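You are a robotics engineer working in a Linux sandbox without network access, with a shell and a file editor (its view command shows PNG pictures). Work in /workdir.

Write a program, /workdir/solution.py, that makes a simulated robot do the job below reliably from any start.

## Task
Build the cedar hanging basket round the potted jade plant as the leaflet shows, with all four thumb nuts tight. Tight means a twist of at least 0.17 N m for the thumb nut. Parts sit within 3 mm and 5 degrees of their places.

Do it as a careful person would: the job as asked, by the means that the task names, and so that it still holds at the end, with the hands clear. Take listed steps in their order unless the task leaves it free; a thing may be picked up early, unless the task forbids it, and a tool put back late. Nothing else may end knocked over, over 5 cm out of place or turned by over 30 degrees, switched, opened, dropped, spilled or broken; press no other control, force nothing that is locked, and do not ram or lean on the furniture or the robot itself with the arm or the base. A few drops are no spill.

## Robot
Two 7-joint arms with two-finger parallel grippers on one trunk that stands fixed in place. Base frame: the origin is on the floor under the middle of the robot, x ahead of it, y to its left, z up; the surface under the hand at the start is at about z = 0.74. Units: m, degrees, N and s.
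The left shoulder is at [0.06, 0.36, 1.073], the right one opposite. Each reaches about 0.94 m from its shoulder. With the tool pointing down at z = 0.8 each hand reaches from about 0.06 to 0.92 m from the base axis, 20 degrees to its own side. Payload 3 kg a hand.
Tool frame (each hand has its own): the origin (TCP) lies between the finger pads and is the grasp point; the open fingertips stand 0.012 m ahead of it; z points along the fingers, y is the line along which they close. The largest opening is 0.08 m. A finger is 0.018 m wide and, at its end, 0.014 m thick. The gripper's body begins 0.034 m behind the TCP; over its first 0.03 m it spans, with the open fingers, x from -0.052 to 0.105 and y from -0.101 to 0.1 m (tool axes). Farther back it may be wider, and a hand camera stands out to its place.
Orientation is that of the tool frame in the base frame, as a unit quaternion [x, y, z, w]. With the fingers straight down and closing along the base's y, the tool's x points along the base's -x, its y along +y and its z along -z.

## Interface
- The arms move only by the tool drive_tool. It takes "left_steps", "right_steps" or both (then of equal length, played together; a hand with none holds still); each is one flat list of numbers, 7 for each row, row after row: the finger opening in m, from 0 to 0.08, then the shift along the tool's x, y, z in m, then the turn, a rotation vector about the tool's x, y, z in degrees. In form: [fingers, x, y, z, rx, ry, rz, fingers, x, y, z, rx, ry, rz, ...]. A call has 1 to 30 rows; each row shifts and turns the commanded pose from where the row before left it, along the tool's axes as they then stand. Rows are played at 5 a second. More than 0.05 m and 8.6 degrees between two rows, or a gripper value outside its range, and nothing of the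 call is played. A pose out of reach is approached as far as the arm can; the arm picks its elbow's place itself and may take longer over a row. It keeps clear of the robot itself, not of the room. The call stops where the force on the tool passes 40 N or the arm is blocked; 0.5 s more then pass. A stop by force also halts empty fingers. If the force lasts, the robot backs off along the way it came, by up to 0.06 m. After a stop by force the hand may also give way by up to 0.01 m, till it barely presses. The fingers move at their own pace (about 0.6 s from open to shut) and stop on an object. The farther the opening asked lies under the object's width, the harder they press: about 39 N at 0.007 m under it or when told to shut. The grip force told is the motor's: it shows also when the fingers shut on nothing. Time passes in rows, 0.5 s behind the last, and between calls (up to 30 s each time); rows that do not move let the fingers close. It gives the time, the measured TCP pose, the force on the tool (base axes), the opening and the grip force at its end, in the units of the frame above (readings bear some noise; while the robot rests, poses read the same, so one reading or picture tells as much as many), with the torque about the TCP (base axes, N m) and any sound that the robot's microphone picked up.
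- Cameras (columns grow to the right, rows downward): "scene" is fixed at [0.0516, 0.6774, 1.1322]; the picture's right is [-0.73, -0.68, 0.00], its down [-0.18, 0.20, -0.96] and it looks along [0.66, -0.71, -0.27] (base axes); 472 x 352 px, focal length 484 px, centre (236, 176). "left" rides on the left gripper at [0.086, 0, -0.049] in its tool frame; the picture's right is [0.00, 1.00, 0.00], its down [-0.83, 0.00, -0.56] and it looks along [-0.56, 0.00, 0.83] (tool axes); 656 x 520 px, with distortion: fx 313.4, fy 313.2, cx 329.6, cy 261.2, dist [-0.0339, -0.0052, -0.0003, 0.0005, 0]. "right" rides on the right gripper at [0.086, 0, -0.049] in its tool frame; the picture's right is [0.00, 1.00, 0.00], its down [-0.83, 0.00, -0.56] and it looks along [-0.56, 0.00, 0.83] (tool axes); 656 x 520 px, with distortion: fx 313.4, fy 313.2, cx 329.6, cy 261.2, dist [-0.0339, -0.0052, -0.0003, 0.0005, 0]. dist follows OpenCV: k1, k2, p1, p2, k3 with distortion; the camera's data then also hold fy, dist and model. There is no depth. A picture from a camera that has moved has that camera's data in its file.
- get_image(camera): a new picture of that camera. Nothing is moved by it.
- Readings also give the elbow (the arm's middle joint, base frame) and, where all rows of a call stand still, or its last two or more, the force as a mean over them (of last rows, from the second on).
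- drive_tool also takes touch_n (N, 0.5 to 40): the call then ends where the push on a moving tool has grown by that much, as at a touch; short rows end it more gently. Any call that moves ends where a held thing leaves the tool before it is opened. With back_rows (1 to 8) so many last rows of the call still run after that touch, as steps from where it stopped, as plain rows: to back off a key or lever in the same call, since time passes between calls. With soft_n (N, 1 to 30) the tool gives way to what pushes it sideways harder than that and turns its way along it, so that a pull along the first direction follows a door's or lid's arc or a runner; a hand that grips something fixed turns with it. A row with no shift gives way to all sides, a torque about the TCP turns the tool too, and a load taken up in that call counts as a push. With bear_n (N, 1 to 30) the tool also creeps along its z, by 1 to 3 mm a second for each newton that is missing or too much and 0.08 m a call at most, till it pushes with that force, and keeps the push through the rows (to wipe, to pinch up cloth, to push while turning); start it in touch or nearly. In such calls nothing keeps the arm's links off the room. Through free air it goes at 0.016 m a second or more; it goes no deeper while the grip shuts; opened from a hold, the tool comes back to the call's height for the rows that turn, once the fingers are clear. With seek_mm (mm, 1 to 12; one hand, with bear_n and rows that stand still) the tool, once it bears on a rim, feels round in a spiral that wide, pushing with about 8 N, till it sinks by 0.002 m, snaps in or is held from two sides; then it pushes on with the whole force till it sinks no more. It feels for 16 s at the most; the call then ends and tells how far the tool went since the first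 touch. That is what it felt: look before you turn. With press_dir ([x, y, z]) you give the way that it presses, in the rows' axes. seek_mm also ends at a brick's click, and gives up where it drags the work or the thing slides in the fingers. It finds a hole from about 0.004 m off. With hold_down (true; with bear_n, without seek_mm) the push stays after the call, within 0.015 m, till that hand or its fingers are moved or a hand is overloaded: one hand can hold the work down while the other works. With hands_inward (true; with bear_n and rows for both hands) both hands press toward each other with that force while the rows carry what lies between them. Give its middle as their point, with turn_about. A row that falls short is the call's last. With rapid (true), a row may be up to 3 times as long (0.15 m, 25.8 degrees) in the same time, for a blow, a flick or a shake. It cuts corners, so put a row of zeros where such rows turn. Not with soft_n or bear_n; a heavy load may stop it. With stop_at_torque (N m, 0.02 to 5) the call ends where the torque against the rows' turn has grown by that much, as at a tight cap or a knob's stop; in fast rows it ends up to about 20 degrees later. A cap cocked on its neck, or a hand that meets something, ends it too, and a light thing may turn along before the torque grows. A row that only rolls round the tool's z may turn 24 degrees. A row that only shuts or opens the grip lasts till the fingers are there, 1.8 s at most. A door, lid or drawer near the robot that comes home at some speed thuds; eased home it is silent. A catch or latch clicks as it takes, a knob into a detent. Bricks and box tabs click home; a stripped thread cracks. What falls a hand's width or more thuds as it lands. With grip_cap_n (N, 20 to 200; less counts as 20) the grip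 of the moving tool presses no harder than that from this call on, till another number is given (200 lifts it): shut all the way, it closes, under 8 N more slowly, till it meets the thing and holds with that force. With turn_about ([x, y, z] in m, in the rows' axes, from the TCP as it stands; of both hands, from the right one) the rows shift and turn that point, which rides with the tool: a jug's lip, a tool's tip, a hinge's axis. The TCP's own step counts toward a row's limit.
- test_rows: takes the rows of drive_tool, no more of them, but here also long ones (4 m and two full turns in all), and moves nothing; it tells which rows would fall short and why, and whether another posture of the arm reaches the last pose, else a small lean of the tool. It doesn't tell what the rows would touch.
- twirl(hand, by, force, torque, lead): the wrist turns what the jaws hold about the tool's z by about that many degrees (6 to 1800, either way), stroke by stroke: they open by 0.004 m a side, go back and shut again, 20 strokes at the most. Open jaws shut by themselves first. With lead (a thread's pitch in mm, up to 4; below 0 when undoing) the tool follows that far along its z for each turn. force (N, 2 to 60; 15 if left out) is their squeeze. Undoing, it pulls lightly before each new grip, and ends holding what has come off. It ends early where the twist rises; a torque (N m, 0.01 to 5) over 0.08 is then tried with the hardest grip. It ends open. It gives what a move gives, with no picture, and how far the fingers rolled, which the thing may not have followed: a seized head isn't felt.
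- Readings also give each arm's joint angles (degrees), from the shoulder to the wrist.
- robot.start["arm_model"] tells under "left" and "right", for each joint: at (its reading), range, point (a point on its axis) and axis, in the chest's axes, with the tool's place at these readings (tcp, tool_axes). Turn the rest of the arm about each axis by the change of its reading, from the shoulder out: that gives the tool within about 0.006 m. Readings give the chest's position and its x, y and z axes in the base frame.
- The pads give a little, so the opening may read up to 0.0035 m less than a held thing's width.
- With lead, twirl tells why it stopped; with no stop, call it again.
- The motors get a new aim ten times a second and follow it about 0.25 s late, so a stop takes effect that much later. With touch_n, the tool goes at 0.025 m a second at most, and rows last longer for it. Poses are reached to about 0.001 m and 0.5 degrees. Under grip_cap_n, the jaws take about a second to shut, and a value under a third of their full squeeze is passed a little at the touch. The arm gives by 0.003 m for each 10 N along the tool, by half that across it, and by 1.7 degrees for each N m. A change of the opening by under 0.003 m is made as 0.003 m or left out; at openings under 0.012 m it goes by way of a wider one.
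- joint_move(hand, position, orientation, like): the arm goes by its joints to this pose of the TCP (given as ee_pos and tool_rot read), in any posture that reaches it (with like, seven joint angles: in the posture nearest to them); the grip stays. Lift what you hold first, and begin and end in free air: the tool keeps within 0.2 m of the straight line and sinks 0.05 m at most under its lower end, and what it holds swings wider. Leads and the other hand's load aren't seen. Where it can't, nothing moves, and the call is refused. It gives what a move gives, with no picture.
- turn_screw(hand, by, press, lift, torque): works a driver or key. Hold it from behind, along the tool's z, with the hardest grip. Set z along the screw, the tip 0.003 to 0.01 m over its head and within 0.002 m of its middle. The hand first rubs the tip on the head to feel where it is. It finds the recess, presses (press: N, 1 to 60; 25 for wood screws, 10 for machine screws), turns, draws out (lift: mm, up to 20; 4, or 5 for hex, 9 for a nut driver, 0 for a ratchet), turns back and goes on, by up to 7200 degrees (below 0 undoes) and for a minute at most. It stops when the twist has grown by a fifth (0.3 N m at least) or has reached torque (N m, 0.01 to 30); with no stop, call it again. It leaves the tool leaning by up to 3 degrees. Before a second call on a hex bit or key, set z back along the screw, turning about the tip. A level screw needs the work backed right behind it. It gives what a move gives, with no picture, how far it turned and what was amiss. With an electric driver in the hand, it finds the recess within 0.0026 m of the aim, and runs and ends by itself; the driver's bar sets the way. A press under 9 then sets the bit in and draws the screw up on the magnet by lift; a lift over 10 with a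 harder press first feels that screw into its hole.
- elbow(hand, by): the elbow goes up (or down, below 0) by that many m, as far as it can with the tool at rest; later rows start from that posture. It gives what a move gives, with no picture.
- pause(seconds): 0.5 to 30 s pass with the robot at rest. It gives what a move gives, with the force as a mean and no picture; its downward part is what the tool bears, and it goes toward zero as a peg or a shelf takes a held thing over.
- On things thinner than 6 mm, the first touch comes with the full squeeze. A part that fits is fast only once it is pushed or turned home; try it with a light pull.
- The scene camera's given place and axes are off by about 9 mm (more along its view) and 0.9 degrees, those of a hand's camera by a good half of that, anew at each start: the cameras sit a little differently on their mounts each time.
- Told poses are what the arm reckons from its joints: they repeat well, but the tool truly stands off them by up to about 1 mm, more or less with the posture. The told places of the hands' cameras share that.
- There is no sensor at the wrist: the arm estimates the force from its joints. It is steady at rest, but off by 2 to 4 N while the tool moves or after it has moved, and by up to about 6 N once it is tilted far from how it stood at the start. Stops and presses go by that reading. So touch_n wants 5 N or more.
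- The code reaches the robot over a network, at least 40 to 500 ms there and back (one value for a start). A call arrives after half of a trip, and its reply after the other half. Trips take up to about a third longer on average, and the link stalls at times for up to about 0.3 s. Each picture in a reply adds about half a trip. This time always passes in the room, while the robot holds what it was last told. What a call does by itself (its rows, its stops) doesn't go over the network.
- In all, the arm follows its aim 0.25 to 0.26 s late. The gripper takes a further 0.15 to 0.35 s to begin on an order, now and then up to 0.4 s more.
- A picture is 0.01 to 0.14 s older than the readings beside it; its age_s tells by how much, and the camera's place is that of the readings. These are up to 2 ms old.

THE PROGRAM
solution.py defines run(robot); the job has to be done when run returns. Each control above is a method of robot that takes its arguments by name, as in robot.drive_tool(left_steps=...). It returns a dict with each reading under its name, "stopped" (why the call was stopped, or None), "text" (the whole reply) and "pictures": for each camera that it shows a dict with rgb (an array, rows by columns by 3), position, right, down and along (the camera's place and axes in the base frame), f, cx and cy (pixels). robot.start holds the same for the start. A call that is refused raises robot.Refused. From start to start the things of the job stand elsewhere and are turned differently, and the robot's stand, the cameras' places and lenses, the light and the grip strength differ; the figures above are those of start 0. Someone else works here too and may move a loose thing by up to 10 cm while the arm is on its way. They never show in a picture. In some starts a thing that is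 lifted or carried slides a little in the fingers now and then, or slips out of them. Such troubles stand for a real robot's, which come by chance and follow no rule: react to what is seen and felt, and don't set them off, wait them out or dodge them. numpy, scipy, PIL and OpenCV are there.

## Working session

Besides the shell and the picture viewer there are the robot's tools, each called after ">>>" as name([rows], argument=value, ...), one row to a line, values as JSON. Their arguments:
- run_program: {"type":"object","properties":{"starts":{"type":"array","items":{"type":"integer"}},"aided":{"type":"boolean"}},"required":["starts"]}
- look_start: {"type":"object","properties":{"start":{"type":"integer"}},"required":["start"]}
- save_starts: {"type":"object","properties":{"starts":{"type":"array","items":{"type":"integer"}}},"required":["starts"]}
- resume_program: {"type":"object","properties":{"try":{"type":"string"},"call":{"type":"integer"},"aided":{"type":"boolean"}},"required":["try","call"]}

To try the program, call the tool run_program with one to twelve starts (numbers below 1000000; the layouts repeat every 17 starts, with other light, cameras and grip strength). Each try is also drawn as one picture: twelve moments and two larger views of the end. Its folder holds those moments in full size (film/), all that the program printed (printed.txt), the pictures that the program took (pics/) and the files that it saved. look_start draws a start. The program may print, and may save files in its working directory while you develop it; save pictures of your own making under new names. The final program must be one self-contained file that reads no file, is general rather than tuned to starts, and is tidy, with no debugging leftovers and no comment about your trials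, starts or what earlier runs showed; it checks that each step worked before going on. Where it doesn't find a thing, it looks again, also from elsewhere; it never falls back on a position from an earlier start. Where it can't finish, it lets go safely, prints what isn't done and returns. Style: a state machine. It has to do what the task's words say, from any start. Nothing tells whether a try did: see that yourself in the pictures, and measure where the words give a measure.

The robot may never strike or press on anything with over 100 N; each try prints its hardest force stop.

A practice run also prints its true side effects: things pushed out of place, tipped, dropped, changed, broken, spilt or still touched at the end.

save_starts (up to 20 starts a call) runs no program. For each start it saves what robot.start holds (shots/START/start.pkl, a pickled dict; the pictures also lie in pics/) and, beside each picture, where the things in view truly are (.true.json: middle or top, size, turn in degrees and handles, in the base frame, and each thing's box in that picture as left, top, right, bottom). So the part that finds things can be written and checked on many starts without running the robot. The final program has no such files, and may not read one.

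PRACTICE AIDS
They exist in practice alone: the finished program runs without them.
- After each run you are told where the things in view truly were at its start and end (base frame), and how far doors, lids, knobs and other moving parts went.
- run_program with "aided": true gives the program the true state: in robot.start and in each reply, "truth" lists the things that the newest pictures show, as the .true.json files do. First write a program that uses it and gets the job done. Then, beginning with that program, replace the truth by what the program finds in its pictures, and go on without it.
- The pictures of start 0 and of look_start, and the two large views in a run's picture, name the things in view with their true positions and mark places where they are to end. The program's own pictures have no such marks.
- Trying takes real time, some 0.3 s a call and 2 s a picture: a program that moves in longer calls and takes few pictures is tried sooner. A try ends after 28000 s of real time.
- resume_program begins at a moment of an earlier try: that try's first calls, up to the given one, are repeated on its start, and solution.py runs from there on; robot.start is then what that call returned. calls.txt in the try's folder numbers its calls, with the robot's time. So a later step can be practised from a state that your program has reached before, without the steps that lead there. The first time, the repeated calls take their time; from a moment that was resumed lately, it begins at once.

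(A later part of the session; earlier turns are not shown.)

```bash
cd /workdir; cat src/26_world.py
```

```text
# ---------------------------------------------------------------- planning

# A thing's way to a goal pose in one grip, and the loose things that have to go first.
Move = namedtuple("Move", "arm thing grip goal blockers")


class Stroke(namedtuple("Stroke", "arm pitch low high")):
    """The yaws between which an arm's hand, at one pitch, can turn at a rod without meeting the hanger."""

    @property
    def width(self):
        return self.high - self.low

    @property
    def middle(self):
        return (self.low + self.high) / 2


# Turned like this and standing about here, the basket offers each rod to one of the arms.
NUT_SITE = flat_pose(0.57, -0.04, 0, 0)
LEAST_STROKE = 60
UPPER_WORKS = np.vstack([SEATS[shape][0](shape.cloud) for shape in (PLANT, HANGER)])
WHOLE_BASKET = np.vstack([UPPER_WORKS, FLOOR.cloud] + [seat(SLAT.cloud) for seat in SEATS[SLAT]])


class World:
    """Where everything is, and what the hands can do there."""

    def __init__(self, arms, level, things, free, fixed):
        self.arms, self.level, self.things, self.free, self.fixed = arms, level, things, free, fixed
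        self.floor = next(thing for thing in things if thing.shape is FLOOR)
        self.goal, self.tight = None, []

    def loose(self, shape):
        return [thing for thing in self.things if thing.shape is shape and thing.loose]

    @property
    def standing(self):
        return [thing for thing in self.things if thing.base not in self.arms]

    def built(self, shape=None):
        return [thing for thing in self.things if thing.base is self.floor and shape in (None, thing.shape)]

    def open_seats(self, shape):
        """The seats that are next for a kind of part."""
        seats = [seat for seat in SEATS[shape] if all(seat.gap(thing.place)[0] > 0.016 for thing in self.built(shape))]
        return [seat for seat in seats if seat.p[2] < seats[0].p[2] + 0.001]

    def settle(self, part):
        """Counts a part as built in if it sits in an open seat; a nut, if it sits on its rod."""
        place = self.floor.pose.inverse() @ part.pose
        highest, tilt, turn = (THREAD_LENGTH, 8.0, 180.0) if part.shape is NUT else (0.0, 2.5, 4.0)
        for seat in self.open_seats(part.shape):
            aside, above = np.linalg.norm((place.p - seat.p)[:2]), place.p[2] - seat.p[2]
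            if aside < 0.0022 and -0.006 < above < highest + 0.003 and place.tilt < tilt and abs(wrap(place.yaw - seat.yaw, 180)) < turn:
                part.base, part.place = self.floor, flat_pose(*place.p[:2], seat.p[2] + np.clip(above, 0, highest), place.yaw)
        return not part.loose

    def seat_of(self, part):
        return min(SEATS[part.shape], key=lambda seat: seat.gap(part.place)[0])

    def stays(self, part, views):
        """Whether a part that was built in is still in its seat, as far as the views show it."""
        seen = Thing(part.shape, part.pose)
        share, count = fit(seen, views, [thing for thing in self.things if thing is not part], KNOWN, (0.004, 0.002))
        return count < 30 or share > 0.35 and (self.floor.pose @ self.seat_of(part)).gap(seen.pose)[0] < 0.003

    def room(self, *without):
        return Room([thing for thing in self.things if thing not in without], self.fixed, self.level)

    def access(self, arm, tool, opening, room, margin=0.0):
        """The loose things in the hand's way down to a pose; None if it can't go there."""
        if not (arm.chain.reaches(tool) and arm.chain.reaches(tool.raised(HOVER))):
            return None
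        return room.in_the_way(approach_hulls(arm, tool, opening), margin)

    def route(self, arm, goal):
        """Corners of a way up, across and down to a tool pose, as low as it is clear."""
        room, chain = self.room(arm.load), arm.chain

        def clear(tool, margin):
            hulls = arm_hulls(arm, tool, max(arm.opening, arm.width))
            hulls += thing_hull(arm.load.shape, (tool @ arm.load.place).raised(-margin), 0.004) if arm.load else []
            return chain.reaches(tool, 0.003, 3.0) and room.clear(hulls, margin)

        for margin in (0.012, 0.003, -0.001):
            ends = [arm.pose, goal]
            for z in np.arange(min(arm.pose.p[2], goal.p[2]), 1.26, 0.015):
                higher = [end.raised(max(0.0, z - end.p[2])) for end in ends]
                ends = [new if chain.reaches(new, 0.008, 3.0) else old for new, old in zip(higher, ends)]
                way = [ends[0]] + chain.path(*ends, 0.02, 6.0)
                if all(clear(tool, margin) for tool in way[::4] + way):
                    return ends + [goal]
        raise Trouble("no clear way for the %s hand" % arm.name)

    # ------------------------------------------------------------ single moves

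    def strain(self, arm, tool):
        posture = arm.chain.posture(tool)
        return 3 * max(0.0, 0.08 - posture.spare) + abs(posture.roll - arm.chain.roll_range.mean()) / 1500

    def grips(self, thing, uses):
        """The ways to reach for a thing where it is, as (cost, arm, grip)."""
        found = [(grip.cost + self.strain(arm, thing.pose @ grip.pose), arm, grip)
                 for grip in GRIPS[thing.shape] if grip.use in uses
                 for arm in self.arms if arm.chain.reaches(thing.pose @ grip.pose)]
        return sorted(found, key=lambda entry: entry[0])

    def transfer(self, things, goals, uses):
        """The best move of one of the things to one of the poses that goals(arm, grip) gives, or None."""
        options = []
        for thing in things:
            for cost, arm, grip in self.grips(thing, uses):
                options += [(cost + self.strain(arm, goal @ grip.pose) + thing.pose.gap(goal)[0] + thing.pose.gap(goal)[1] / 900,
                             Move(arm, thing, grip, goal, None)) for goal in goals(arm, grip) if arm.chain.reaches(goal @ grip.pose)]
        options.sort(key=lambda option: option[0])
        rooms, best = {}, None
        for margin in (0.0015, 0.0):
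            for _, move in options:
                if move.thing not in rooms:
                    rooms[move.thing] = self.room(move.thing)
                blockers = []
                for pose in (move.thing.pose, move.goal):
                    met = self.access(move.arm, pose @ move.grip.pose, move.grip.opening, rooms[move.thing], margin)
                    blockers = None if met is None else blockers + [thing for thing in met if thing not in blockers]
                    if blockers is None or best and len(blockers) >= len(best.blockers):
                        break
                else:
                    best = move._replace(blockers=blockers)
                    if not blockers:
                        return best
        return best

    def spots(self, thing, kept, axes=None):
        """Poses for a thing on the bare table outside the cells `kept`, the nearest first; upright unless axes are given."""
        taken = ~self.free | kept | footprint([Thing(FLOOR, self.goal or self.floor.pose)], 0.11 if thing.shape.tall else 0.03)
        for other in self.things:
            if other is not thing:
                wide = thing.shape.tall and other.shape.tall or PLANT in (thing.shape, other.shape)
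                taken = taken | footprint([other], 0.05 if wide else 0.028)
        turns = range(-150, 181, 30)
        if axes is None:
            axes = spin("z", thing.pose.yaw)
            turns = {SLAT: range(-90, 91, 30), HANGER: (-30, 0, 30), PLANT: (-45, 0, 45, 90)}.get(thing.shape, (0,))
        found = []
        for turn in turns:
            turned = lying(thing.shape, spin("z", turn) @ axes, thing.pose.p, self.level)
            outline = stencil(thing.shape, turned.R, growth=0.005).astype(np.float32)
            overlap = cv2.filter2D(taken.astype(np.float32), -1, outline)
            places = GRID[::12, ::12][overlap[::12, ::12] < 0.5]
            far = [np.linalg.norm(places - arm.chain.shoulder[:2], axis=1) > 0.76 for arm in self.arms]
            costs = np.linalg.norm(places - turned.p[:2], axis=1) + turned.gap(thing.pose)[1] / 1000 + 0.08 * np.any(far, 0)
            found += [(cost, Pose([*place, turned.p[2]], turned.R)) for cost, place, out in zip(costs, places, np.all(far, 0)) if not out]
        return [pose for _, pose in sorted(found, key=lambda entry: entry[0])]

    def landing(self, shape, pose):
        """How a part comes to lie when it is let go on the table in a pose."""
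        return lying(shape, spin("z", pose.yaw) if Thing(shape, pose).upright else pose.R, pose.p, self.level)

    def holds(self, thing, uses, room, count=8):
        """The cheapest few (arm, grip) that nothing hinders."""
        found = []
        for margin in (0.0015, 0.0):
            for _, arm, grip in self.grips(thing, uses):
                if len(found) < count and self.access(arm, thing.pose @ grip.pose, grip.opening, room, margin) == []:
                    found.append((arm, grip))
            if found:
                break
        return found

    def shift(self, thing, kept, good=None):
        """A move of a thing to the nearest good spot outside the cells `kept`, or None."""
        holds, room = self.holds(thing, (Use.BUILD, Use.CARRY), self.room(thing)), self.later_room(thing)
        good = good or (lambda pose: self.holds(Thing(thing.shape, pose), (Use.BUILD,), room, 1))
        for spot in self.spots(thing, kept)[:400] if holds else []:
            for arm, grip in holds:
                if self.access(arm, spot @ grip.pose, grip.opening + 0.006, room, 0.003) == []:
                    if good(spot):
                        return Move(arm, thing, grip, spot, [])
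                    break
        return None

    def rake(self, thing, good=lambda pose: True):
        """A move that draws a slat nearer, to the first good place or else as far as it goes; or None."""
        room, best = self.room(thing), None
        for arm, grip in self.holds(thing, (Use.RAKE,), room, 4):
            way = unit(at_height(-(thing.pose @ grip.pose).R[:, 2], 0))
            if way @ unit(arm.chain.shoulder - thing.pose.p) < 0.3:
                continue
            for length in np.arange(0.01, 0.13, 0.01):
                goal = thing.pose.shifted(length * way)
                if self.access(arm, goal @ grip.pose, grip.opening, room) != [] or not room.clear(thing_hull(SLAT, goal, 0.015 * (length > 0.02))):
                    break
                if length > 0.025 and good(goal.shifted(-0.01 * way)):
                    return Move(arm, thing, grip, goal, [])
                if length > 0.045 and (best is None or best.grip is grip and length < 0.075):
                    best = Move(arm, thing, grip, goal, [])
        return best

    def make_way(self, blockers, kept):
        """A move that gets one of these things out of the cells `kept`, or else frees one of them; or None."""
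        for thing in sorted(blockers, key=lambda thing: thing.pose.p[0]):
            move = self.shift(thing, kept)
            if move:
                return move
        for thing in blockers:
            blocked = self.transfer([thing], lambda arm, grip: [thing.pose], (Use.BUILD, Use.CARRY))
            for other in blocked.blockers if blocked else []:
                move = self.shift(other, kept | around(thing.pose.p, 0.14))
                if move:
                    return move
        return next(filter(None, map(self.rake, blockers)), None)

    def toward(self, things, goals):
        """The next move toward building one of the things in: that move itself, or one that prepares it."""
        direct = self.transfer(things, goals, (Use.BUILD,))
        if direct and not direct.blockers:
            return direct, True
        if direct:
            kept = around((direct.thing.pose @ direct.grip.pose).p, 0.13) | around(direct.goal.p, 0.13)
            move = self.make_way(direct.blockers, kept)
            if move:
                return move, False
        for thing in sorted(things, key=lambda thing: thing.pose.p[0]):
            def good(pose):
                old, thing.pose = thing.pose, pose
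                move = self.transfer([thing], goals, (Use.BUILD,))
                thing.pose = old
                return move and not move.blockers

            raked = self.rake(thing, good)
            move = raked if raked and good(raked.goal) else self.shift(thing, False, good) or raked
            if move:
                return move, False
        move = self.make_way(things, around(self.floor.pose.p, 0.15))
        if move is None:
            raise Trouble("no way to take the %s" % things[0].shape.name)
        return move, False

    def swings(self, part, room):
        """The swings that suit the way a part lies, as (arm, swing, the loose things in the way)."""
        for swing in SWINGS.get(part.shape, []):
            tool = part.pose @ swing.grip.pose
            if swing.before[2] @ part.pose.R[2] > 0.95:
                for arm in sorted(self.arms, key=lambda arm: self.strain(arm, tool)):
                    met = self.access(arm, tool, swing.grip.opening, room)
                    if met is not None:
                        yield arm, swing, met

    def toward_upright(self, part):
        """The next move toward getting a part the right way up."""
        room, later = self.room(part), self.later_room(part)

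        def good(spot):
            landed = Thing(part.shape, self.landing(part.shape, spot))
            if landed.upright:
                return self.holds(landed, (Use.BUILD,), later, 1)
            return any(swing.helps and not met for _, swing, met in self.swings(landed, room))

        options = list(self.swings(part, room))
        for arm, swing, met in options:
            for spot in [] if met else self.spots(part, False, swing.after)[:1500]:
                spot = spot.raised(0.002 * (part.shape is NUT))
                if self.access(arm, spot @ swing.grip.pose, swing.grip.opening, room, 0.003) == [] and good(spot):
                    return Move(arm, part, swing.grip, spot, [])
        move = self.make_way(min([met for _, _, met in options if met], key=len, default=[]), around(part.pose.p, 0.14))
        if move is None:
            raise Trouble("no way to turn the %s the right way up" % part.shape.name)
        return move

    def nut_goals(self, seat, strokes):
        """The nut is set on its rod halfway through a stroke."""
        def goals(arm, grip):
            poses = [Pose(self.floor.pose(seat.p), tool_axes(stroke.middle, stroke.pitch) @ grip.pose.R.T)
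                     for stroke in strokes if stroke.arm is arm]
            return [pose for pose in poses if pose.tilt < 1]
        return goals

    def seat_goals(self, shape):
        poses = [self.floor.pose @ seat @ flat_pose(0, 0, 0, yaw) for seat in self.open_seats(shape) for yaw in (0, 180)]
        return lambda arm, grip: poses

    # ------------------------------------------------------------ where the basket has to stand

    def strokes(self, floor, seat):
        """For each arm and pitch the widest stroke at a rod of the whole basket, with the floor at the pose `floor`."""
        room = Room([], np.vstack([self.fixed, floor(UPPER_WORKS)]), self.level)
        nut = floor(seat.p)
        for pitch, arm in product(NUT_PITCHES, self.arms):
            best, low = Stroke(arm, pitch, 0, 0), None
            for yaw in bearing(floor.p - nut) + np.arange(-70, 71, 5.0):
                tools = [Pose(nut + z * UP, tool_axes(yaw, pitch)) for z in (0.009, 0.035)]
                if all(arm.chain.reaches(tool) and room.clear(arm_hulls(arm, tool, NUT_OPENING)[1:]) for tool in tools):
                    low = yaw if low is None else low
                    best = Stroke(arm, pitch, low, yaw) if yaw - low > best.width else best
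                else:
                    low = None
            yield best

    def workable(self, floor, least=LEAST_STROKE):
        """Whether all nuts can be turned with the floor at this pose."""
        return all(any(stroke.width >= least for stroke in self.strokes(floor, seat)) for seat in SEATS[NUT])

    def next_rod(self):
        """The seat of a nut that is hardest to work at, and the strokes that leave room to set a nut on there."""
        strokes = {seat: list(self.strokes(self.floor.pose, seat)) for seat in self.open_seats(NUT)}
        seat = min(strokes, key=lambda seat: max(stroke.width for stroke in strokes[seat]))
        return seat, [stroke for stroke in strokes[seat] if stroke.width >= 40]

    def later_room(self, thing):
        """The room round a thing once the whole basket stands at its site."""
        others = [other for other in self.things if other is not thing]
        return Room(others, np.vstack([self.fixed, (self.goal or self.floor.pose)(WHOLE_BASKET)]), self.level)

    def tidy(self, kept=False):
        """A move that puts aside a thing that the whole basket would keep the hands from, or None."""
        site = self.goal or self.floor.pose
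        empty, room = Room([], np.empty((0, 3)), self.level), Room([], site(WHOLE_BASKET), self.level)
        stranded = [thing for thing in self.things if thing.loose and np.linalg.norm(thing.pose.p - site.p) < 0.27
                    and self.holds(thing, (Use.BUILD,), empty, 1) and not self.holds(thing, (Use.BUILD,), room, 1)]
        return next(filter(None, (self.shift(thing, kept) for thing in stranded)), None)

    def sweep(self, goal):
        """The floor's poses on its way to a goal: toward the robot, then sideways, then round."""
        start = self.floor.pose
        corners = [start, Pose([goal.p[0], *start.p[1:]], start.R), Pose(goal.p, start.R), goal]
        poses = [start]
        for a, b in zip(corners, corners[1:]):
            count = int(max(a.gap(b)[0] / 0.03, a.gap(b)[1] / 6)) + 1
            poses += [a.nudged(a.twist_to(b) * (i + 1) / count) for i in range(count)]
        return poses

    def slide(self, goal):
        """A move that slides the basket to a goal, or None."""
        bars = [thing.place for thing in self.built(SLAT)] or RAILS
        grips = [grip for bar in bars if bar.p[2] > max(bar.p[2] for bar in bars) - 0.01 for grip in bar_grips(bar)]
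        whole, others = self.room(), self.room(self.floor, *self.built())
        poses = self.sweep(goal)
        swept = others.in_the_way([hull for pose in poses[1:] for hull in thing_hull(FLOOR, pose, 0.006)])
        options = [(grip.cost + self.strain(arm, self.floor.pose @ grip.pose) + self.strain(arm, goal @ grip.pose), arm, grip)
                   for grip in grips for arm in self.arms if swept is not None]
        best = None
        for _, arm, grip in sorted(options, key=lambda option: option[0]):
            met = [self.access(arm, pose @ grip.pose, grip.opening, others if i else whole) for i, pose in enumerate(poses[::2] + [goal])]
            rolls = [arm.chain.posture(pose @ grip.pose).roll for pose in poses]
            if None not in met and np.ptp(rolls) < 150:
                blockers = list(dict.fromkeys(sum(met, swept)))
                if best is None or len(blockers) < len(best.blockers):
                    best = Move(arm, self.floor, grip, goal, blockers)
                if len(blockers) == len(swept):
                    break
        return best

    def toward_site(self):
        """The next move toward getting the basket to a workable place."""
        self.goal = self.goal or self.site()
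        move = self.slide(self.goal)
        kept = footprint([Thing(FLOOR, pose) for pose in self.sweep(self.goal)], 0.015)
        if move and move.blockers:
            tools = [around((pose @ move.grip.pose).p, 0.12) for pose in (self.floor.pose, self.goal)]
            tall = any(thing.shape.tall for thing in move.blockers)
            move = self.make_way(move.blockers, kept | np.any(tools, 0) if tall else kept)
        elif move:
            move = self.tidy(kept) or move
        if move is None:
            self.goal = None
            raise Trouble("no way to bring the basket within reach")
        return move

    def site(self):
        """The workable pose for the floor that takes the least moving of things."""
        start, others = self.floor.pose, self.room(self.floor, *self.built())
        options = []
        for dx, dy, turn in product(np.arange(-0.06, 0.05, 0.02), np.arange(-0.1, 0.11, 0.02), (-5, 0, 5)):
            goal = flat_pose(*NUT_SITE.p[:2] + (dx, dy), self.level, start.yaw + wrap(NUT_SITE.yaw - start.yaw, 90) + turn)
            hulls = [hull for pose in self.sweep(goal)[1:] for hull in thing_hull(FLOOR, pose, 0.006)]
            met = others.in_the_way(hulls + thing_hull(FLOOR, goal, 0.045))
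            if met is not None:
                near = sum(thing.shape.tall and np.linalg.norm(thing.pose.p - goal.p) < 0.22 for thing in others.things)
                options.append((len(met) + near + 4 * np.hypot(dx, dy) + abs(turn) / 50, goal))
        options.sort(key=lambda option: option[0])
        for least in (LEAST_STROKE + 15, LEAST_STROKE + 5):
            for _, goal in options:
                if self.workable(goal, least) and self.slide(goal):
                    return goal
        raise Trouble("no place for the basket")


def around(point, radius):
    return np.linalg.norm(GRID - point[:2], axis=2) < radius
```

```bash
cd /workdir; cat src/30_skills.py
```

```text
# ---------------------------------------------------------------- handling things

IN_HAND = {SLAT: (0.003, 0.0004, 0.002, 1.0, 4.0, 1.0), PLANT: (0.002, 0.001, 0.002, 3.0, 0.7, 0),
           HANGER: (0.002, 0.0004, 0.002, 1.5, 4.0, 2.0), NUT: (0.0007, 0.0003, 0.0015, 0.5, 3.0, 0)}
# The points of a part that lead the way onto the rods or into the ring, and how well they have to be lined up.
LEADS = {SLAT: (np.array([[-ROD_OFFSET, 0, -0.01], [ROD_OFFSET, 0, -0.01]]), 0.0011), PLANT: (np.zeros((1, 3)), 0.0012),
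         HANGER: (CORNERS, 0.0011), NUT: (np.array([[0, 0, -0.008]]), 0.0007)}
THREAD_TURN = 6 * 360                 # a nut meets its seat after about so many degrees
FULL_TWIST = 0.36                     # N m; about all that the pads can pass on to a nut
PROOF_TWIST = 0.22                    # N m; a nut that bears this is tight


class Hands:
    """What the hands do. Each skill checks its result and raises Trouble if it is not as it should be."""

    def __init__(self, world):
        self.world = world
        self.lay = None               # how the thing that was taken last lay before

    # ------------------------------------------------------------ going and looking

    def follow_route(self, arm, tool):
        *corners, tool = self.world.route(arm, tool)
        arm.raise_elbow()
        arm.go(*corners)
        arm.raise_elbow()
        if corners[-1].gap(tool)[0] > 0.001:
            arm.go(tool)

    def park(self, arm):
        if arm.pose.gap(arm.parking)[0] > 0.02:
            self.follow_route(arm, arm.parking)

    def travel(self, arm, tool):
        for other in self.world.arms:
            if other is not arm:
                self.park(other)
        self.follow_route(arm, tool)

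    def locate(self, thing, views, give=STANDING, material=None):
        """Fits a thing to the views, of which the last one has to show it; in the end only by one material, if given."""
        before, scene = thing.pose, self.world.standing
        share, count = fit(thing, views[-1:], scene, give, (0.008, 0.004, 0.002), riders=thing.slats(scene))
        if share < 0.4 or count < 10:
            thing.pose = before
            raise Trouble("the %s is not where it should be" % thing.shape.name)
        fit(thing, views, scene, give, (0.003, 0.0015), material)

    def recognise(self, part, view):
        """Finds out from a close view where and which way up a loose part lies."""
        if not Finder([view], self.world.level).recognise(part, self.world.standing, 0.45):
            raise Trouble("the %s is not where it should be" % part.shape.name)

    def measure_load(self, arm, view):
        """Fits the load's pose in the hand anew. Returns how far it has sunk in the fingers, or None if it is not seen."""
        load, before, trials = arm.load, arm.load.pose, []
        for sag in (0.0, 0.008, 0.016):
            load.pose = before.raised(-sag)
            share, _ = fit(load, [view], self.world.standing, IN_HAND[load.shape], (0.008, 0.004, 0.002, 0.0015), frame=view.tool)
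            trials.append(Trial(share - 10 * sag, load.pose))
        best = max(trials, key=lambda trial: trial.share)
        load.pose = best.pose if best.share > 0.35 else before
        view.held = [Thing(load.shape, load.pose)]
        return arm.pose.p[2] - (best.pose @ before.inverse())(arm.pose.p)[2] if best.share > 0.35 else None

    def watch(self, arm):
        """A picture that shows the load still well in the hand."""
        view = arm.look()
        sunk = self.measure_load(arm, view)
        if sunk is None or sunk > 0.006:
            raise Trouble("the %s has slid in the hand" % arm.load.shape.name)
        return view

    # ------------------------------------------------------------ taking and letting go

    def reach_for(self, move):
        """Brings the open fingers down to their grip, by eye."""
        arm, thing, grip = move.arm, move.thing, move.grip
        arm.opening, planned = grip.opening, thing.pose
        self.travel(arm, (planned @ grip.pose).raised(HOVER))
        views = [arm.look()]
        if thing.loose and grip.use is not Use.RAKE:
            self.recognise(thing, views[0])
            if np.any(np.array(planned.gap(thing.pose)) > (0.015, 12)):
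                raise Surprise("the %s lies otherwise than was thought" % thing.shape.name)
        give = ANYHOW if thing.upright and thing.pose.tilt > 1 else STANDING
        self.locate(thing, views, give)
        for _ in range(2):
            tool = thing.pose @ grip.pose
            if not self.world.room(thing).clear(approach_hulls(arm, tool.raised(0.001), grip.opening), -0.0015):
                raise Trouble("the way to the %s is not free" % thing.shape.name)
            way = [tool.raised(0.035), tool] if len(views) == 1 else [tool]
            if not arm.move(*way, step=0.005, rest=3, touch_n=9):
                raise Trouble("the hand met something on its way to the %s" % thing.shape.name)
            arm.aim = arm.pose
            views.append(arm.look())
            self.locate(thing, views, give)
            if np.all(np.array(arm.pose.gap(thing.pose @ grip.pose)) < (0.0025, 2.0)):
                break

    def grasp(self, arm, width):
        arm.jaws(0.0)
        if abs(arm.width - width) > 0.003:
            raise Trouble("the fingers did not close on what they should")

    def take(self, move):
        arm, thing = move.arm, move.thing
        self.reach_for(move)
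        nominal = move.grip.pose.inverse()
        place = nominal.shifted(((arm.pose.inverse() @ thing.pose).p - nominal.p) * (1, 0, 1))
        self.grasp(arm, move.grip.width)
        self.lay = thing.pose
        arm.load, thing.base, thing.place = thing, arm, place
        arm.go(arm.aim.raised(0.02), step=0.005)
        self.watch(arm)

    def let_go(self, arm, opening):
        """Opens the fingers and draws the hand back up."""
        if arm.load:
            arm.load.rest_on(None)
            arm.load = None
        arm.play([opening, opening] + arm.chain.path(arm.aim, arm.aim.raised(0.02), 0.01))
        arm.go(arm.chain.within(arm.aim.raised(HOVER - 0.02)))

    def tool_for(self, arm, pose):
        """The tool's pose that puts the load at a pose."""
        return pose @ arm.load.place.inverse()

    def set_down(self, arm, goal, opening):
        thing = arm.load
        self.travel(arm, self.tool_for(arm, goal.raised(0.02)))
        if self.measure_load(arm, arm.look()) is not None:
            arm.go(self.tool_for(arm, goal.raised(0.006)))
        arm.move(arm.aim.raised(goal.p[2] - thing.pose.p[2] - 0.001), step=0.002, rest=1, touch_n=6)
        self.let_go(arm, opening)
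        thing.pose = self.world.landing(thing.shape, Pose(thing.pose.p, goal.R))
        self.recognise(thing, arm.look())

    # ------------------------------------------------------------ moving things on the table

    def perform(self, move):
        """Carries out a move that prepares the building."""
        arm, thing, grip = move.arm, move.thing, move.grip
        if grip.use is Use.SLIDE:
            self.slide(move)
        elif grip.use is Use.RAKE:
            self.rake(move)
        else:
            self.take(move)
            self.set_down(arm, move.goal, grip.opening)

    def slide(self, move):
        arm, floor = move.arm, move.thing
        self.reach_for(move)
        self.grasp(arm, move.grip.width)
        hold = floor.pose.inverse() @ arm.aim
        way = [pose @ hold for pose in self.world.sweep(move.goal)]
        arrived = arm.play([pose for a, b in zip(way, way[1:]) for pose in arm.chain.path(a, b, 0.016, 4.0)] + way[-1:] * 2)
        floor.pose = flat_pose(*(arm.pose @ hold.inverse()).p[:2], self.world.level, (arm.pose @ hold.inverse()).yaw)
        self.let_go(arm, move.grip.opening)
        self.locate(floor, [arm.look()])
        if not arrived:
            raise Trouble("the basket stuck on its way")
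        self.world.goal = None

    def rake(self, move):
        arm, slat = move.arm, move.thing
        shift = at_height(move.goal.p - slat.pose.p, 0)
        self.reach_for(move)
        arm.move(arm.aim.shifted(shift), step=0.005, rest=1, touch_n=15)
        arm.go(arm.aim.shifted(-0.004 * unit(shift)), step=0.005)
        slat.pose = slat.pose.shifted(shift - 0.003 * unit(shift))
        arm.go(arm.chain.within(arm.aim.raised(HOVER)))
        self.locate(slat, [arm.look()])

    # ------------------------------------------------------------ building parts in

    def line_up(self, arm, seat):
        """Brings the load to just above the rods' tips, over its seat (a pose in the floor's frame).

        Returns the level shift that is still to be made on the way down.
        """
        load, floor = arm.load, self.world.floor
        leads, tolerance = LEADS[load.shape]
        entry = seat.raised(ROD_TOP - seat.p[2] - load.shape.low[2])
        over = self.tool_for(arm, (floor.pose @ entry).raised(0.015))
        asides = {SLAT: [at_height(floor.pose.p - over.p, 0)], NUT: [side * over.R[:, 1] for side in (0.035, -0.035, 0.02, -0.02)]}
        outlooks, room = [over.shifted(aside) for aside in asides.get(load.shape, [])], self.world.room(load)
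        self.travel(arm, next((tool for tool in outlooks if self.world.access(arm, tool, arm.width, room) == []), over))
        views = []
        for attempt in range(5):
            if attempt:
                tool = self.tool_for(arm, self.corrected(load, (floor.pose @ entry).raised(0.004)))
                arm.go(tool.raised(0.01), tool, step=0.02)
            views = views[:1] + [self.watch(arm)]
            self.locate(floor, views, KNOWN, "steel" if load.shape is NUT else None)
            misses = ((floor.pose @ entry)(leads) - load.pose(leads)) * (1, 1, 0)
            if attempt and np.linalg.norm(misses, axis=1).max() < tolerance:
                break
        return 0.6 * misses.mean(0)

    @staticmethod
    def corrected(load, goal):
        """The goal, but with as much of the load's present turn as is too small for the wrist to set right."""
        twist = load.pose.twist_to(goal)
        twist[3:5] *= np.degrees(np.linalg.norm(twist[3:5])) > 0.8
        twist[5] *= load.shape is not NUT and abs(np.degrees(twist[5])) > 0.25
        return load.pose.nudged(twist)

    def enter(self, arm, seat):
        """Lines the load up and lowers it past the rods' tips. If it catches, lifts it again and returns False."""
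        miss = self.line_up(arm, seat)
        held, start = arm.load.place, arm.aim
        free = arm.move(start.shifted(miss - 0.014 * UP), step=0.002, rest=3, touch_n=9)
        self.watch(arm)
        if free and held.gap(arm.load.place)[1] < 2.0:
            return True
        arm.go(start.raised(0.01), step=0.005)
        return False

    def lower(self, arm, goal, wiggle):
        """Lowers the load into its seat; with a wiggle, after lifting and turning it a little. False if it sticks."""
        part = arm.load
        if wiggle:
            arm.move(arm.aim.raised(0.005), step=0.002, rest=3)
            self.watch(arm)
            arm.move(self.tool_for(arm, Pose(at_height(goal.p, part.pose.p[2] + 0.002), spin("z", wiggle) @ goal.R)), rest=2)
        for above, step in ((0.004, 0.005), (-0.001, 0.002)):
            drop = goal.p[2] + above - part.pose.p[2]
            if drop < 0 and not arm.move(arm.aim.raised(drop), step=step, rest=2, touch_n=9):
                break
        return part.pose.p[2] - goal.p[2] < 0.005

    def build_in(self, move):
        """Takes a slat, the plant or the hanger and lowers it into its seat."""
        arm, part, floor = move.arm, move.thing, self.world.floor
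        seat = floor.pose.inverse() @ move.goal
        self.take(move)
        if not any(self.enter(arm, seat) for _ in range(3)):
            raise Trouble("the %s catches on its way in" % part.shape.name)
        if not any(self.lower(arm, floor.pose @ seat, wiggle) for wiggle in (0, 0.5, -0.5)):
            raise Trouble("the %s sticks above its seat" % part.shape.name)
        hold = part.place.inverse()
        self.let_go(arm, move.grip.opening)
        part.pose = flat_pose(*part.pose.p[:2], (floor.pose @ seat).p[2], part.pose.yaw)
        self.inspect(arm, part)
        if part.shape is PLANT:
            self.centre(move._replace(grip=move.grip._replace(pose=Pose(move.grip.pose.p, hold.R))), seat)
        if not self.world.settle(part):
            raise Trouble("the %s does not sit in its seat" % part.shape.name)

    def inspect(self, arm, part):
        """Measures the basket and a part that was just put into it, in one picture."""
        view = arm.look()
        self.locate(self.world.floor, [view], KNOWN)
        self.locate(part, [view], KNOWN if part.shape is PLANT else SEATED)

    def measure_leaves(self, arm, plant):
        """Measures the plant's yaw in a picture from right above it."""
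        axes = tool_axes(arm.pose.yaw + 180, 20)
        self.travel(arm, Pose(plant.pose.p + 0.34 * UP - axes @ arm.lens.mount.p, axes))
        view = arm.look()
        offsets = np.arange(0.008, 0.027, 0.001)[:, None, None] * circle(UP, 180)
        yaw = leaf_yaw(offsets, view.sample("green", view.project(plant.pose.p + 0.13 * UP + offsets)))
        plant.pose = Pose(plant.pose.p, spin("z", plant.pose.yaw + wrap(yaw - plant.pose.yaw, 180)))

    def centre(self, move, seat):
        """The ring leaves the pot more play than its place allows: this sets it right, by its trunk."""
        arm, plant, grip = move.arm, move.thing, move.grip
        lead = np.zeros(6)
        for attempt in range(4):
            self.measure_leaves(arm, plant)
            miss = plant.pose.twist_to(self.world.floor.pose @ seat) * (1, 1, 0, 0, 0, 1)
            if np.linalg.norm(miss[:2]) < 0.0013 and abs(np.degrees(miss[5])) < 2.5:
                break
            lead += 0.7 * miss * (attempt > 0)
            start, end = plant.pose @ grip.pose, plant.pose.nudged(miss + lead) @ grip.pose
            arm.go(start.raised(HOVER))
            arm.go(start, step=0.01)
            self.grasp(arm, grip.width)
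            arm.move(start.raised(0.004), end.raised(0.004), end, step=0.002, turn=2.0, rest=2, touch_n=12)
            self.let_go(arm, grip.opening)
            plant.pose = plant.pose.nudged(miss)
            self.inspect(arm, plant)

    def start_nut(self, move):
        """Takes a nut and sets it on its rod."""
        arm, nut, floor = move.arm, move.thing, self.world.floor
        seat = floor.pose.inverse() @ move.goal
        self.take(move)
        miss = self.line_up(arm, seat)
        depth = (floor.pose @ seat).p[2] + THREAD_LENGTH - nut.pose.p[2]
        arm.move(arm.aim.shifted(at_height(miss, depth - 0.001)), step=0.0015, rest=2, touch_n=7)
        if nut.pose.p[2] - (floor.pose @ seat).p[2] > THREAD_LENGTH + 0.0025:
            arm.play([arm.aim] * 2, bear_n=8, seek_mm=3, press_dir=[float(v) for v in -UP @ arm.pose.R])
        self.watch(arm)
        if nut.pose.p[2] - (floor.pose @ seat).p[2] > THREAD_LENGTH + 0.0025:
            raise Trouble("the nut did not go onto its rod")
        self.let_go(arm, move.grip.opening)
        self.locate(nut, [arm.look()], SEATED)
        if not self.world.settle(nut):
            raise Trouble("the nut does not sit on its rod")

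    def tighten(self, nut):
        """Turns a nut down, stroke by stroke, till it has stood the twist three times running."""
        world, seat = self.world, self.world.seat_of(nut)
        stroke = max(world.strokes(world.floor.pose, seat), key=lambda s: min(s.width, 100) + s.pitch - s.arm.pose.gap(nut.pose)[0])
        if stroke.width < 30:
            raise Trouble("there is no room to turn the nut")
        arm = stroke.arm
        self.reach_for(Move(arm, nut, nut_grip(stroke.middle - nut.pose.yaw, stroke.pitch), nut.pose, []))
        axis = at_height(nut.pose.p, world.level + seat.p[2])

        def tool(yaw):
            return nut_grip(yaw, stroke.pitch).pose.shifted(axis)

        turned, stood, unloaded = 0.0, 0, []
        while stood < 3:
            if turned > THREAD_TURN + 720:
                raise Trouble("the nut does not tighten")
            arrived = arm.play([NUT_OPENING] + arm.chain.path(arm.aim, tool(stroke.high)) + [tool(stroke.high), 0.0])
            if not arrived or abs(arm.width - NUT_WIDTH) > 0.003:
                raise Trouble("the fingers did not close on the nut")
            unloaded.append(arm.torque[2])
            limit = (FULL_TWIST if turned < THREAD_TURN + 180 else PROOF_TWIST) + np.median(unloaded) - arm.torque[2]
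            width, pace = (min(stroke.width, 45), 2.5) if stood or turned + stroke.width > THREAD_TURN - 60 else (stroke.width, 8.0)
            free = arm.move(tool(stroke.high - width), turn=pace, rest=1, stop_at_torque=float(max(limit, 0.1)))
            if not free and "torque" not in arm.stopped:
                raise Trouble("the hand was stopped at the nut: %s" % arm.stopped)
            turned += wrap(stroke.high - arm.pose.yaw - 180)
            stood = 0 if free else stood + 1
        self.let_go(arm, NUT_OPENING)
        nut.place = Pose(seat.p)
        self.inspect(arm, nut)
        above, nut.place = nut.place.p[2] - seat.p[2], Pose(seat.p)
        if above > 0.003:
            raise Trouble("the nut is stuck above its seat")
        world.tight.append(nut)

    def overview(self, arm):
        """A picture of the whole basket from an arm's side."""
        floor = self.world.floor.pose
        yaw = bearing(floor.p - arm.chain.shoulder)
        self.travel(arm, Pose(floor.p - 0.05 * heading(yaw) + 0.37 * UP, tool_axes(yaw, 5)))
        return arm.look()

    # ------------------------------------------------------------ after trouble

    def free(self, arm):
        """Puts down what a hand still holds, and raises it."""
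        if arm.load:
            arm.jaws(0.0)
        if arm.load and arm.width > 0.003:
            self.put_away(arm)
        elif arm.load or arm.pose.p[2] < self.world.level + 0.3:
            self.let_go(arm, min(max(arm.opening, arm.width + 0.008, 0.02), OPEN))

    def put_away(self, arm):
        load, opening = arm.load, min(arm.width + 0.012, OPEN)
        room = self.world.room(load)
        for spot in self.world.spots(load, False, None if Thing(load.shape, self.lay).upright else self.lay.R):
            if self.world.access(arm, self.tool_for(arm, spot), opening, room, 0.003) == []:
                arm.move(arm.aim.raised(0.02), step=0.005, rest=1)
                return self.set_down(arm, spot, opening)
        raise Trouble("there is no room to put the %s down" % load.shape.name)
```

```bash
cd /workdir; cat src/40_job.py; cat src/x_log.py src/x_opt.py; cat mk.sh res.sh lg.sh
```

```text
# ---------------------------------------------------------------- the job

# Where each hand looks from to take stock: x, y, z, yaw and pitch of the tool.
SURVEY = {"left": [(0.48, 0.16, 1.05, 0, 25), (0.62, 0.15, 1.06, 0, 10), (0.58, 0.10, 1.03, 55, 0), (0.58, 0.10, 1.03, 0, -5),
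                   (0.58, 0.10, 1.03, -70, 0), (0.60, 0.10, 1.03, -130, 10), (0.68, 0.10, 1.03, -185, 0),
                   (0.74, 0.12, 1.08, -180, 25)],
          "right": [(0.50, -0.32, 1.05, 0, 25), (0.62, -0.42, 1.08, 0, 10), (0.66, -0.52, 1.08, 50, 10),
                    (0.72, -0.25, 1.08, -55, 10), (0.58, -0.08, 1.03, -55, 0), (0.58, -0.08, 1.03, 0, -5),
                    (0.58, -0.04, 1.03, 70, 0), (0.60, -0.04, 1.03, 130, 10), (0.68, -0.04, 1.03, 185, 0),
                    (0.74, -0.32, 1.08, 170, 25)]}
NOMINAL_LEVEL = 0.74
MOST_TROUBLES = 25


class State(Enum):
    SURVEY = "find the parts"
    UPRIGHT = "turn fallen parts the right way up"
    SITE = "bring the basket's floor within reach"
    SLATS = "stack the slats"
    PLANT = "set the plant in the ring"
    HANGER = "put the hanger on the rods"
    NUTS = "put the nuts on and tighten them"
    CHECK = "check the basket"
    RECOVER = "free the hands"
    STOP = "stand clear"
    DONE = "done"


class Job:
    """The state machine. Each state is a method of its name that returns the next state."""

    def __init__(self, robot):
        self.robot = robot
        self.arms = [Arm(robot, name) for name in HANDS]
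        self.world = self.hands = None
        self.troubles, self.astray = 0, []

    def run(self, state=State.SURVEY):
        while state is not State.DONE:
            try:
                state = getattr(self, state.name.lower())()
            except (Trouble, self.robot.Refused) as trouble:
                print("Trouble (%s): %s" % (state.value, trouble))
                self.troubles += 1
                if state is State.STOP or self.troubles >= MOST_TROUBLES:
                    state = State.DONE if state is State.STOP else State.STOP
                else:
                    state = State.UPRIGHT if isinstance(trouble, Surprise) else State.RECOVER

    def look_round(self, arm):
        """One hand's views of the table; after each trouble from slightly other places."""
        lift = max([thing.cloud[:, 2].max() - 0.99 for thing in self.world.things] + [0.0]) if self.world else 0.0
        aside = min(0.015 * self.troubles, 0.04) * heading(137.5 * self.troubles)
        poses = [arm.chain.within(Pose(aside + (x, y, z + lift), tool_axes(yaw, pitch))) for x, y, z, yaw, pitch in SURVEY[arm.name]]
        views = []
        arm.opening = OPEN
        for pose in poses:
            if self.world:
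                self.hands.travel(arm, pose)
            else:
                arm.go(pose)
            views.append(arm.look())
        return views

    def survey(self):
        views, levels = [], []
        for arm, other in zip(self.arms, self.arms[::-1]):
            if not self.world:
                other.go(Pose(at_height(other.pose.p, 1.12), other.pose.R), other.parking)
                arm.go(Pose(at_height(arm.pose.p, 1.08), arm.pose.R))
            own = self.look_round(arm)
            levels.append(self.world.level if self.world else calibrate(arm.lens, own, NOMINAL_LEVEL))
            views += own
        if None in levels:
            raise Trouble("the cameras could not be calibrated")
        finder = Finder(views, float(np.mean(levels)))
        things = finder.kit(self.world.things if self.world else [])
        missing = [shape.name for shape in KIT if sum(thing.shape is shape for thing in things) < KIT[shape]]
        if missing:
            raise Trouble("not found: " + ", ".join(missing))
        if self.world:
            self.world.things = things
            for thing in sorted(things, key=lambda thing: thing.pose.p[2]):
                if thing.loose:
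                    self.world.settle(thing)
        else:
            self.world = World(self.arms, finder.level, things, *finder.surroundings(things))
            self.hands = Hands(self.world)
        return State.UPRIGHT

    def upright(self):
        fallen = [thing for thing in self.world.things if not thing.upright]
        if not fallen:
            return State.SITE
        self.hands.perform(self.world.toward_upright(fallen[0]))
        return State.UPRIGHT

    def site(self):
        world = self.world
        if world.built(HANGER) or world.workable(world.floor.pose):
            world.goal = None
            move = None if world.built() else world.tidy()
        else:
            move = world.toward_site()
        if move is None:
            return State.SLATS
        self.hands.perform(move)
        return State.SITE

    def build(self, shape, state, following):
        """One move toward building in all parts of a kind."""
        if not self.world.loose(shape):
            return following
        move, direct = self.world.toward(self.world.loose(shape), self.world.seat_goals(shape))
        (self.hands.build_in if direct else self.hands.perform)(move)
        return state

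    def slats(self):
        return self.build(SLAT, State.SLATS, State.PLANT)

    def plant(self):
        return self.build(PLANT, State.PLANT, State.HANGER)

    def hanger(self):
        return self.build(HANGER, State.HANGER, State.NUTS)

    def nuts(self):
        world = self.world
        slack = [nut for nut in world.built(NUT) if nut not in world.tight]
        if slack:
            self.hands.tighten(slack[0])
        elif world.loose(NUT):
            move, direct = world.toward(world.loose(NUT), world.nut_goals(*world.next_rod()))
            (self.hands.start_nut if direct else self.hands.perform)(move)
        else:
            return State.CHECK
        return State.NUTS

    def check(self):
        world = self.world
        views = [self.hands.overview(arm) for arm in self.arms]
        self.hands.locate(world.floor, views, KNOWN)
        self.astray = [part for part in world.built() if not world.stays(part, views)]
        return State.STOP

    def recover(self):
        for arm in self.arms if self.world else []:
            self.hands.free(arm)
        return State.SURVEY

    def stop(self):
        for lack in self.lacks():
            print("Not done:", lack)
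        for arm in self.arms if self.world else []:
            if arm.load or arm.opening == 0:
                self.hands.free(arm)
            self.hands.park(arm)
        return State.DONE

    def lacks(self):
        if not self.world:
            return ["the parts were not found, so nothing is built"]
        counts = [(len(self.world.loose(shape)), shape.name, "not built in") for shape in SEATS]
        counts.append((KIT[NUT] - len(self.world.tight), NUT.name, "not tight"))
        counts += [(1, part.shape.name, "not seen in its place") for part in self.astray]
        return ["%d x %s %s" % count for count in counts if count[0]]


def run(robot):
    Job(robot).run()


import pickle, time, builtins, os, copy, traceback
_LOG = open("log.txt", "w")
_CLOCK = [0.0]; _CALLS = [0]; _JOB = []; _TRUTH = [None]
def log(*a):
    _LOG.write("%7.1f " % _CLOCK[0] + " ".join(str(x) for x in a) + "\n"); _LOG.flush()
np.set_printoptions(precision=4, suppress=True, linewidth=200)
_read, _fit, _locate, _watch = Arm.read, fit, Hands.locate, Hands.watch
_COUNT = [0]
_NAMES = {"floor": "basket floor", "slat": "cedar slat", "plant": "potted jade plant", "hanger": "basket hanger", "nut": "thumb nut"}
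def _look2(self):
    r = self.robot.get_image(camera=self.name)
    v = View(r["pictures"][self.name], self.pose, self.width, self.lens)
    _COUNT[0] += 1; v.number = _COUNT[0]; _TRUTH[0] = r.get("truth")
    pic = dict(r["pictures"][self.name]); pic["rgb"] = cv2.imencode(".png", pic["rgb"], [cv2.IMWRITE_PNG_COMPRESSION, 1])[1]
    l = self.lens; told = self.pose; self.pose = v.tool
    W = _JOB[0].world if _JOB else None
    world = [(t.shape.name, t.pose.p, t.pose.R) for t in W.things] if W else []
    held = [i for i, t in enumerate(W.things) if t is self.load] if W else []
    pickle.dump(dict(hand=self.name, picture=pic, p=told.p, R=told.R, width=self.width, truth=r.get("truth"), clock=_CLOCK[0], world=world, held=held,
                     lens=(l.mount.p, l.mount.R, l.told_axes, l.balance)), open("v%03d.pkl" % _COUNT[0], "wb"))
    log("  look", _COUNT[0], self.name)
    return v
def _read2(self, reply):
    _read(self, reply); _CLOCK[0] = reply["clock"]
    extra = {k: v for k, v in reply.items() if not k.startswith(("left", "right", "chest")) and k not in ("stops so far", "text", "pictures", "truth", "clock", "stopped", "arm_model", "scene")}
    log("    .", _CALLS[0], self.name[0], self.pose.p, "yaw %.1f tilt %.1f" % (wrap(self.pose.yaw + 180), 180 - self.pose.tilt), "F", self.force, "Tz %.2f" % self.torque[2], "w", self.width, "g%.0f" % reply[self.name + "_gripper_force"],
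        "q", np.round(reply[self.name + '_joint angles']).astype(int), "el %.2f" % ((self.elbow - self.chain.shoulder) @ heading(bearing(self.chain.posture(self.pose).wrist.p - self.chain.shoulder) + 90)), "STOP " + str(self.stopped) if self.stopped else "", extra or "",
        {k: v for k, v in reply.items() if "short" in k} or "")
def truth_of(thing):
    T = [t for t in (_TRUTH[0] or []) if t["name"] == _NAMES[thing.shape.name]]
    if not T: return ""
    t = min(T, key=lambda t: np.linalg.norm(thing.middle - t["centre"]))
    return "ERR %s yaw %.1f tilt %.1f/%s" % (np.round(1000 * (thing.middle - t["centre"]), 1), wrap(thing.pose.yaw - t["yaw"], 180), thing.pose.tilt, t["tilt"])
_QUIET = [False]
def fit(thing, views, *a, **k):
    before = thing.pose; r = _fit(thing, views, *a, **k)
    if not _QUIET[0]:
        t = before.twist_to(thing.pose)
        log("      fit", thing.shape.name, "held" if k.get("frame") else [v.number for v in views], "%.2f/%d" % r, "by", np.round(1000 * t[:3], 1), np.round(np.degrees(t[3:]), 1), truth_of(thing))
    return r
Arm.look, Arm.read = _look2, _read2
def _traced(cls, name, show=lambda *a, **k: "", after=None):
    old = getattr(cls, name)
    def new(self, *a, **k):
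        log(name.upper(), show(*a, **k)); r = old(self, *a, **k)
        if after: log("  ->", name, after(r))
        return r
    setattr(cls, name, new)
def _say(m): return "%s %s %s %s yaw %.0f -> %s yaw %.0f open %.3f" % (m.arm.name, m.grip.use.name, m.thing.shape.name, m.thing.pose.p, m.thing.pose.yaw, m.goal.p, m.goal.yaw, m.grip.opening)
for _n in ("perform", "build_in", "start_nut"): _traced(Hands, _n, _say)
_traced(Hands, "line_up", after=lambda r: np.round(1000 * r, 2))
_traced(Hands, "tighten", lambda nut: nut.pose.p)
_traced(Hands, "put_away")
_SHAPES = {s.name: s for s in KIT}
def _dump(job, state):
    W = job.world
    if not W or any(a.load for a in job.arms): return
    pickle.dump(dict(state=state, level=W.level, free=np.packbits(W.free), fixed=W.fixed.astype(np.float32), goal=W.goal and (W.goal.p, W.goal.R), troubles=job.troubles,
                     things=[(t.shape.name, t.place.p, t.place.R, t.base is not None, t in W.tight) for t in W.things],
                     arms=[(a.pose.p, a.pose.R, a.opening, a.lens.mount.p, a.lens.mount.R, a.lens.told_axes, a.lens.balance) for a in job.arms], start=job.start),
                open("s%04d.pkl" % _CALLS[0], "wb"))
def _stated(name):
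    old = getattr(Job, name)
    def new(self):
        log("STATE", name, "call", _CALLS[0]); _dump(self, name.upper()); _QUIET[0] = name == "survey"; t = time.process_time()
        try: return old(self)
        except (Trouble, self.robot.Refused) as e:
            log("TROUBLE", e, "|", " ".join("%s:%d" % (f.name, f.lineno) for f in traceback.extract_tb(e.__traceback__)[1:] if f.name != "new")); raise
        finally:
            if name == "survey" and self.world:
                for x in self.world.things: log("      ", x.shape.name, x.pose.p, "%.0f %.0f" % (x.pose.yaw, x.pose.tilt), "built" if x.base else "")
    setattr(Job, name, new)
for _s in State:
    if _s is not State.DONE: _stated(_s.name.lower())
class _Counted:
    def __init__(self, robot): self._r = robot
    def __getattr__(self, name):
        x = getattr(self._r, name)
        if name in ("start", "Refused"): return x
        def call(*a, **k):
            _CALLS[0] += 1
            return x(*a, **k)
        return call
def restore(robot, path):
    d = pickle.load(open(path, "rb")); now = robot.start
    class R:
        start = d["start"]
    job = Job(R); job.robot = robot; job.start = d["start"]; job.troubles = d["troubles"]
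    for a, (p, R_, o, mp, mR, ta, b) in zip(job.arms, d["arms"]):
        a.robot = robot; a.aim = a.pose = Pose(p, R_); a.opening = a.width = o; a.lens.mount = Pose(mp, mR); a.lens.told_axes = ta; a.lens.balance = b
    things = [Thing(_SHAPES[n], Pose(p, R_)) for n, p, R_, _, _ in d["things"]]
    W = job.world = World(job.arms, d["level"], things, np.unpackbits(d["free"])[:GRID[..., 0].size].reshape(GRID.shape[:2]) > 0, d["fixed"].astype(float))
    for t, x in zip(things, d["things"]):
        t.base = W.floor if x[3] else None
        if x[4]: W.tight.append(t)
    W.goal = d["goal"] and Pose(*d["goal"]); job.hands = Hands(W)
    return job, State[d["state"]]
RESUME = None; EXPERIMENT = None
def run(robot):
    robot = _Counted(robot)
    if RESUME:
        job, state = restore(robot, RESUME); _CALLS[0] = int(RESUME[-8:-4])
    else:
        job, state = Job(robot), State.SURVEY
        job.start = {k: v for k, v in robot.start.items() if k not in ("truth", "pictures")}
        job.start["pictures"] = {h: {k: v for k, v in robot.start["pictures"][h].items() if k != "rgb"} for h in HANDS}
    _JOB.append(job)
    try: EXPERIMENT(job, state) if EXPERIMENT else job.run(state)
    finally: log("END cpu %.0f" % time.process_time())
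MOST_TROUBLES = 7
#!/bin/bash
# usage: mk.sh [extra files]   dev build with logging
cd /workdir; cat src/[0-9]*.py src/x_log.py "$@" > solution.py; python3 -m py_compile solution.py
#!/bin/bash
# res.sh RUN CALL [extra files]: build for resuming
f=$(ls /workdir/runs/$1*/s$(printf %04d $2).pkl); echo "RESUME = \"$f\"" > /tmp/x_res.py; shift; shift; ./mk.sh /tmp/x_res.py "$@"; echo $f
#!/bin/bash
# lg.sh RUN [from-time to-time] [-v]: condensed log
d=$(ls -d runs/$1* | head -1); a=${2:-0}; b=${3:-99999}
if [ "$4" == "-v" ]; then awk -v a=$a -v b=$b '$1>=a && $1<=b' $d/log.txt | cut -c1-210; 
elif [ "$4" == "-f" ]; then awk -v a=$a -v b=$b '$1>=a && $1<=b' $d/log.txt | awk '!($2=="." && $0 !~ /STOP/) && $2!="look"' | sed 's/  */ /g' | cut -c1-210;
else awk -v a=$a -v b=$b '$1>=a && $1<=b' $d/log.txt | grep -E "TROUBLE|PERFORM|BUILD_IN|START_NUT|TIGHTEN|STOP|END|STATE (survey|recover|check)|-> line" | sed 's/  */ /g' | cut -c1-230; fi
```

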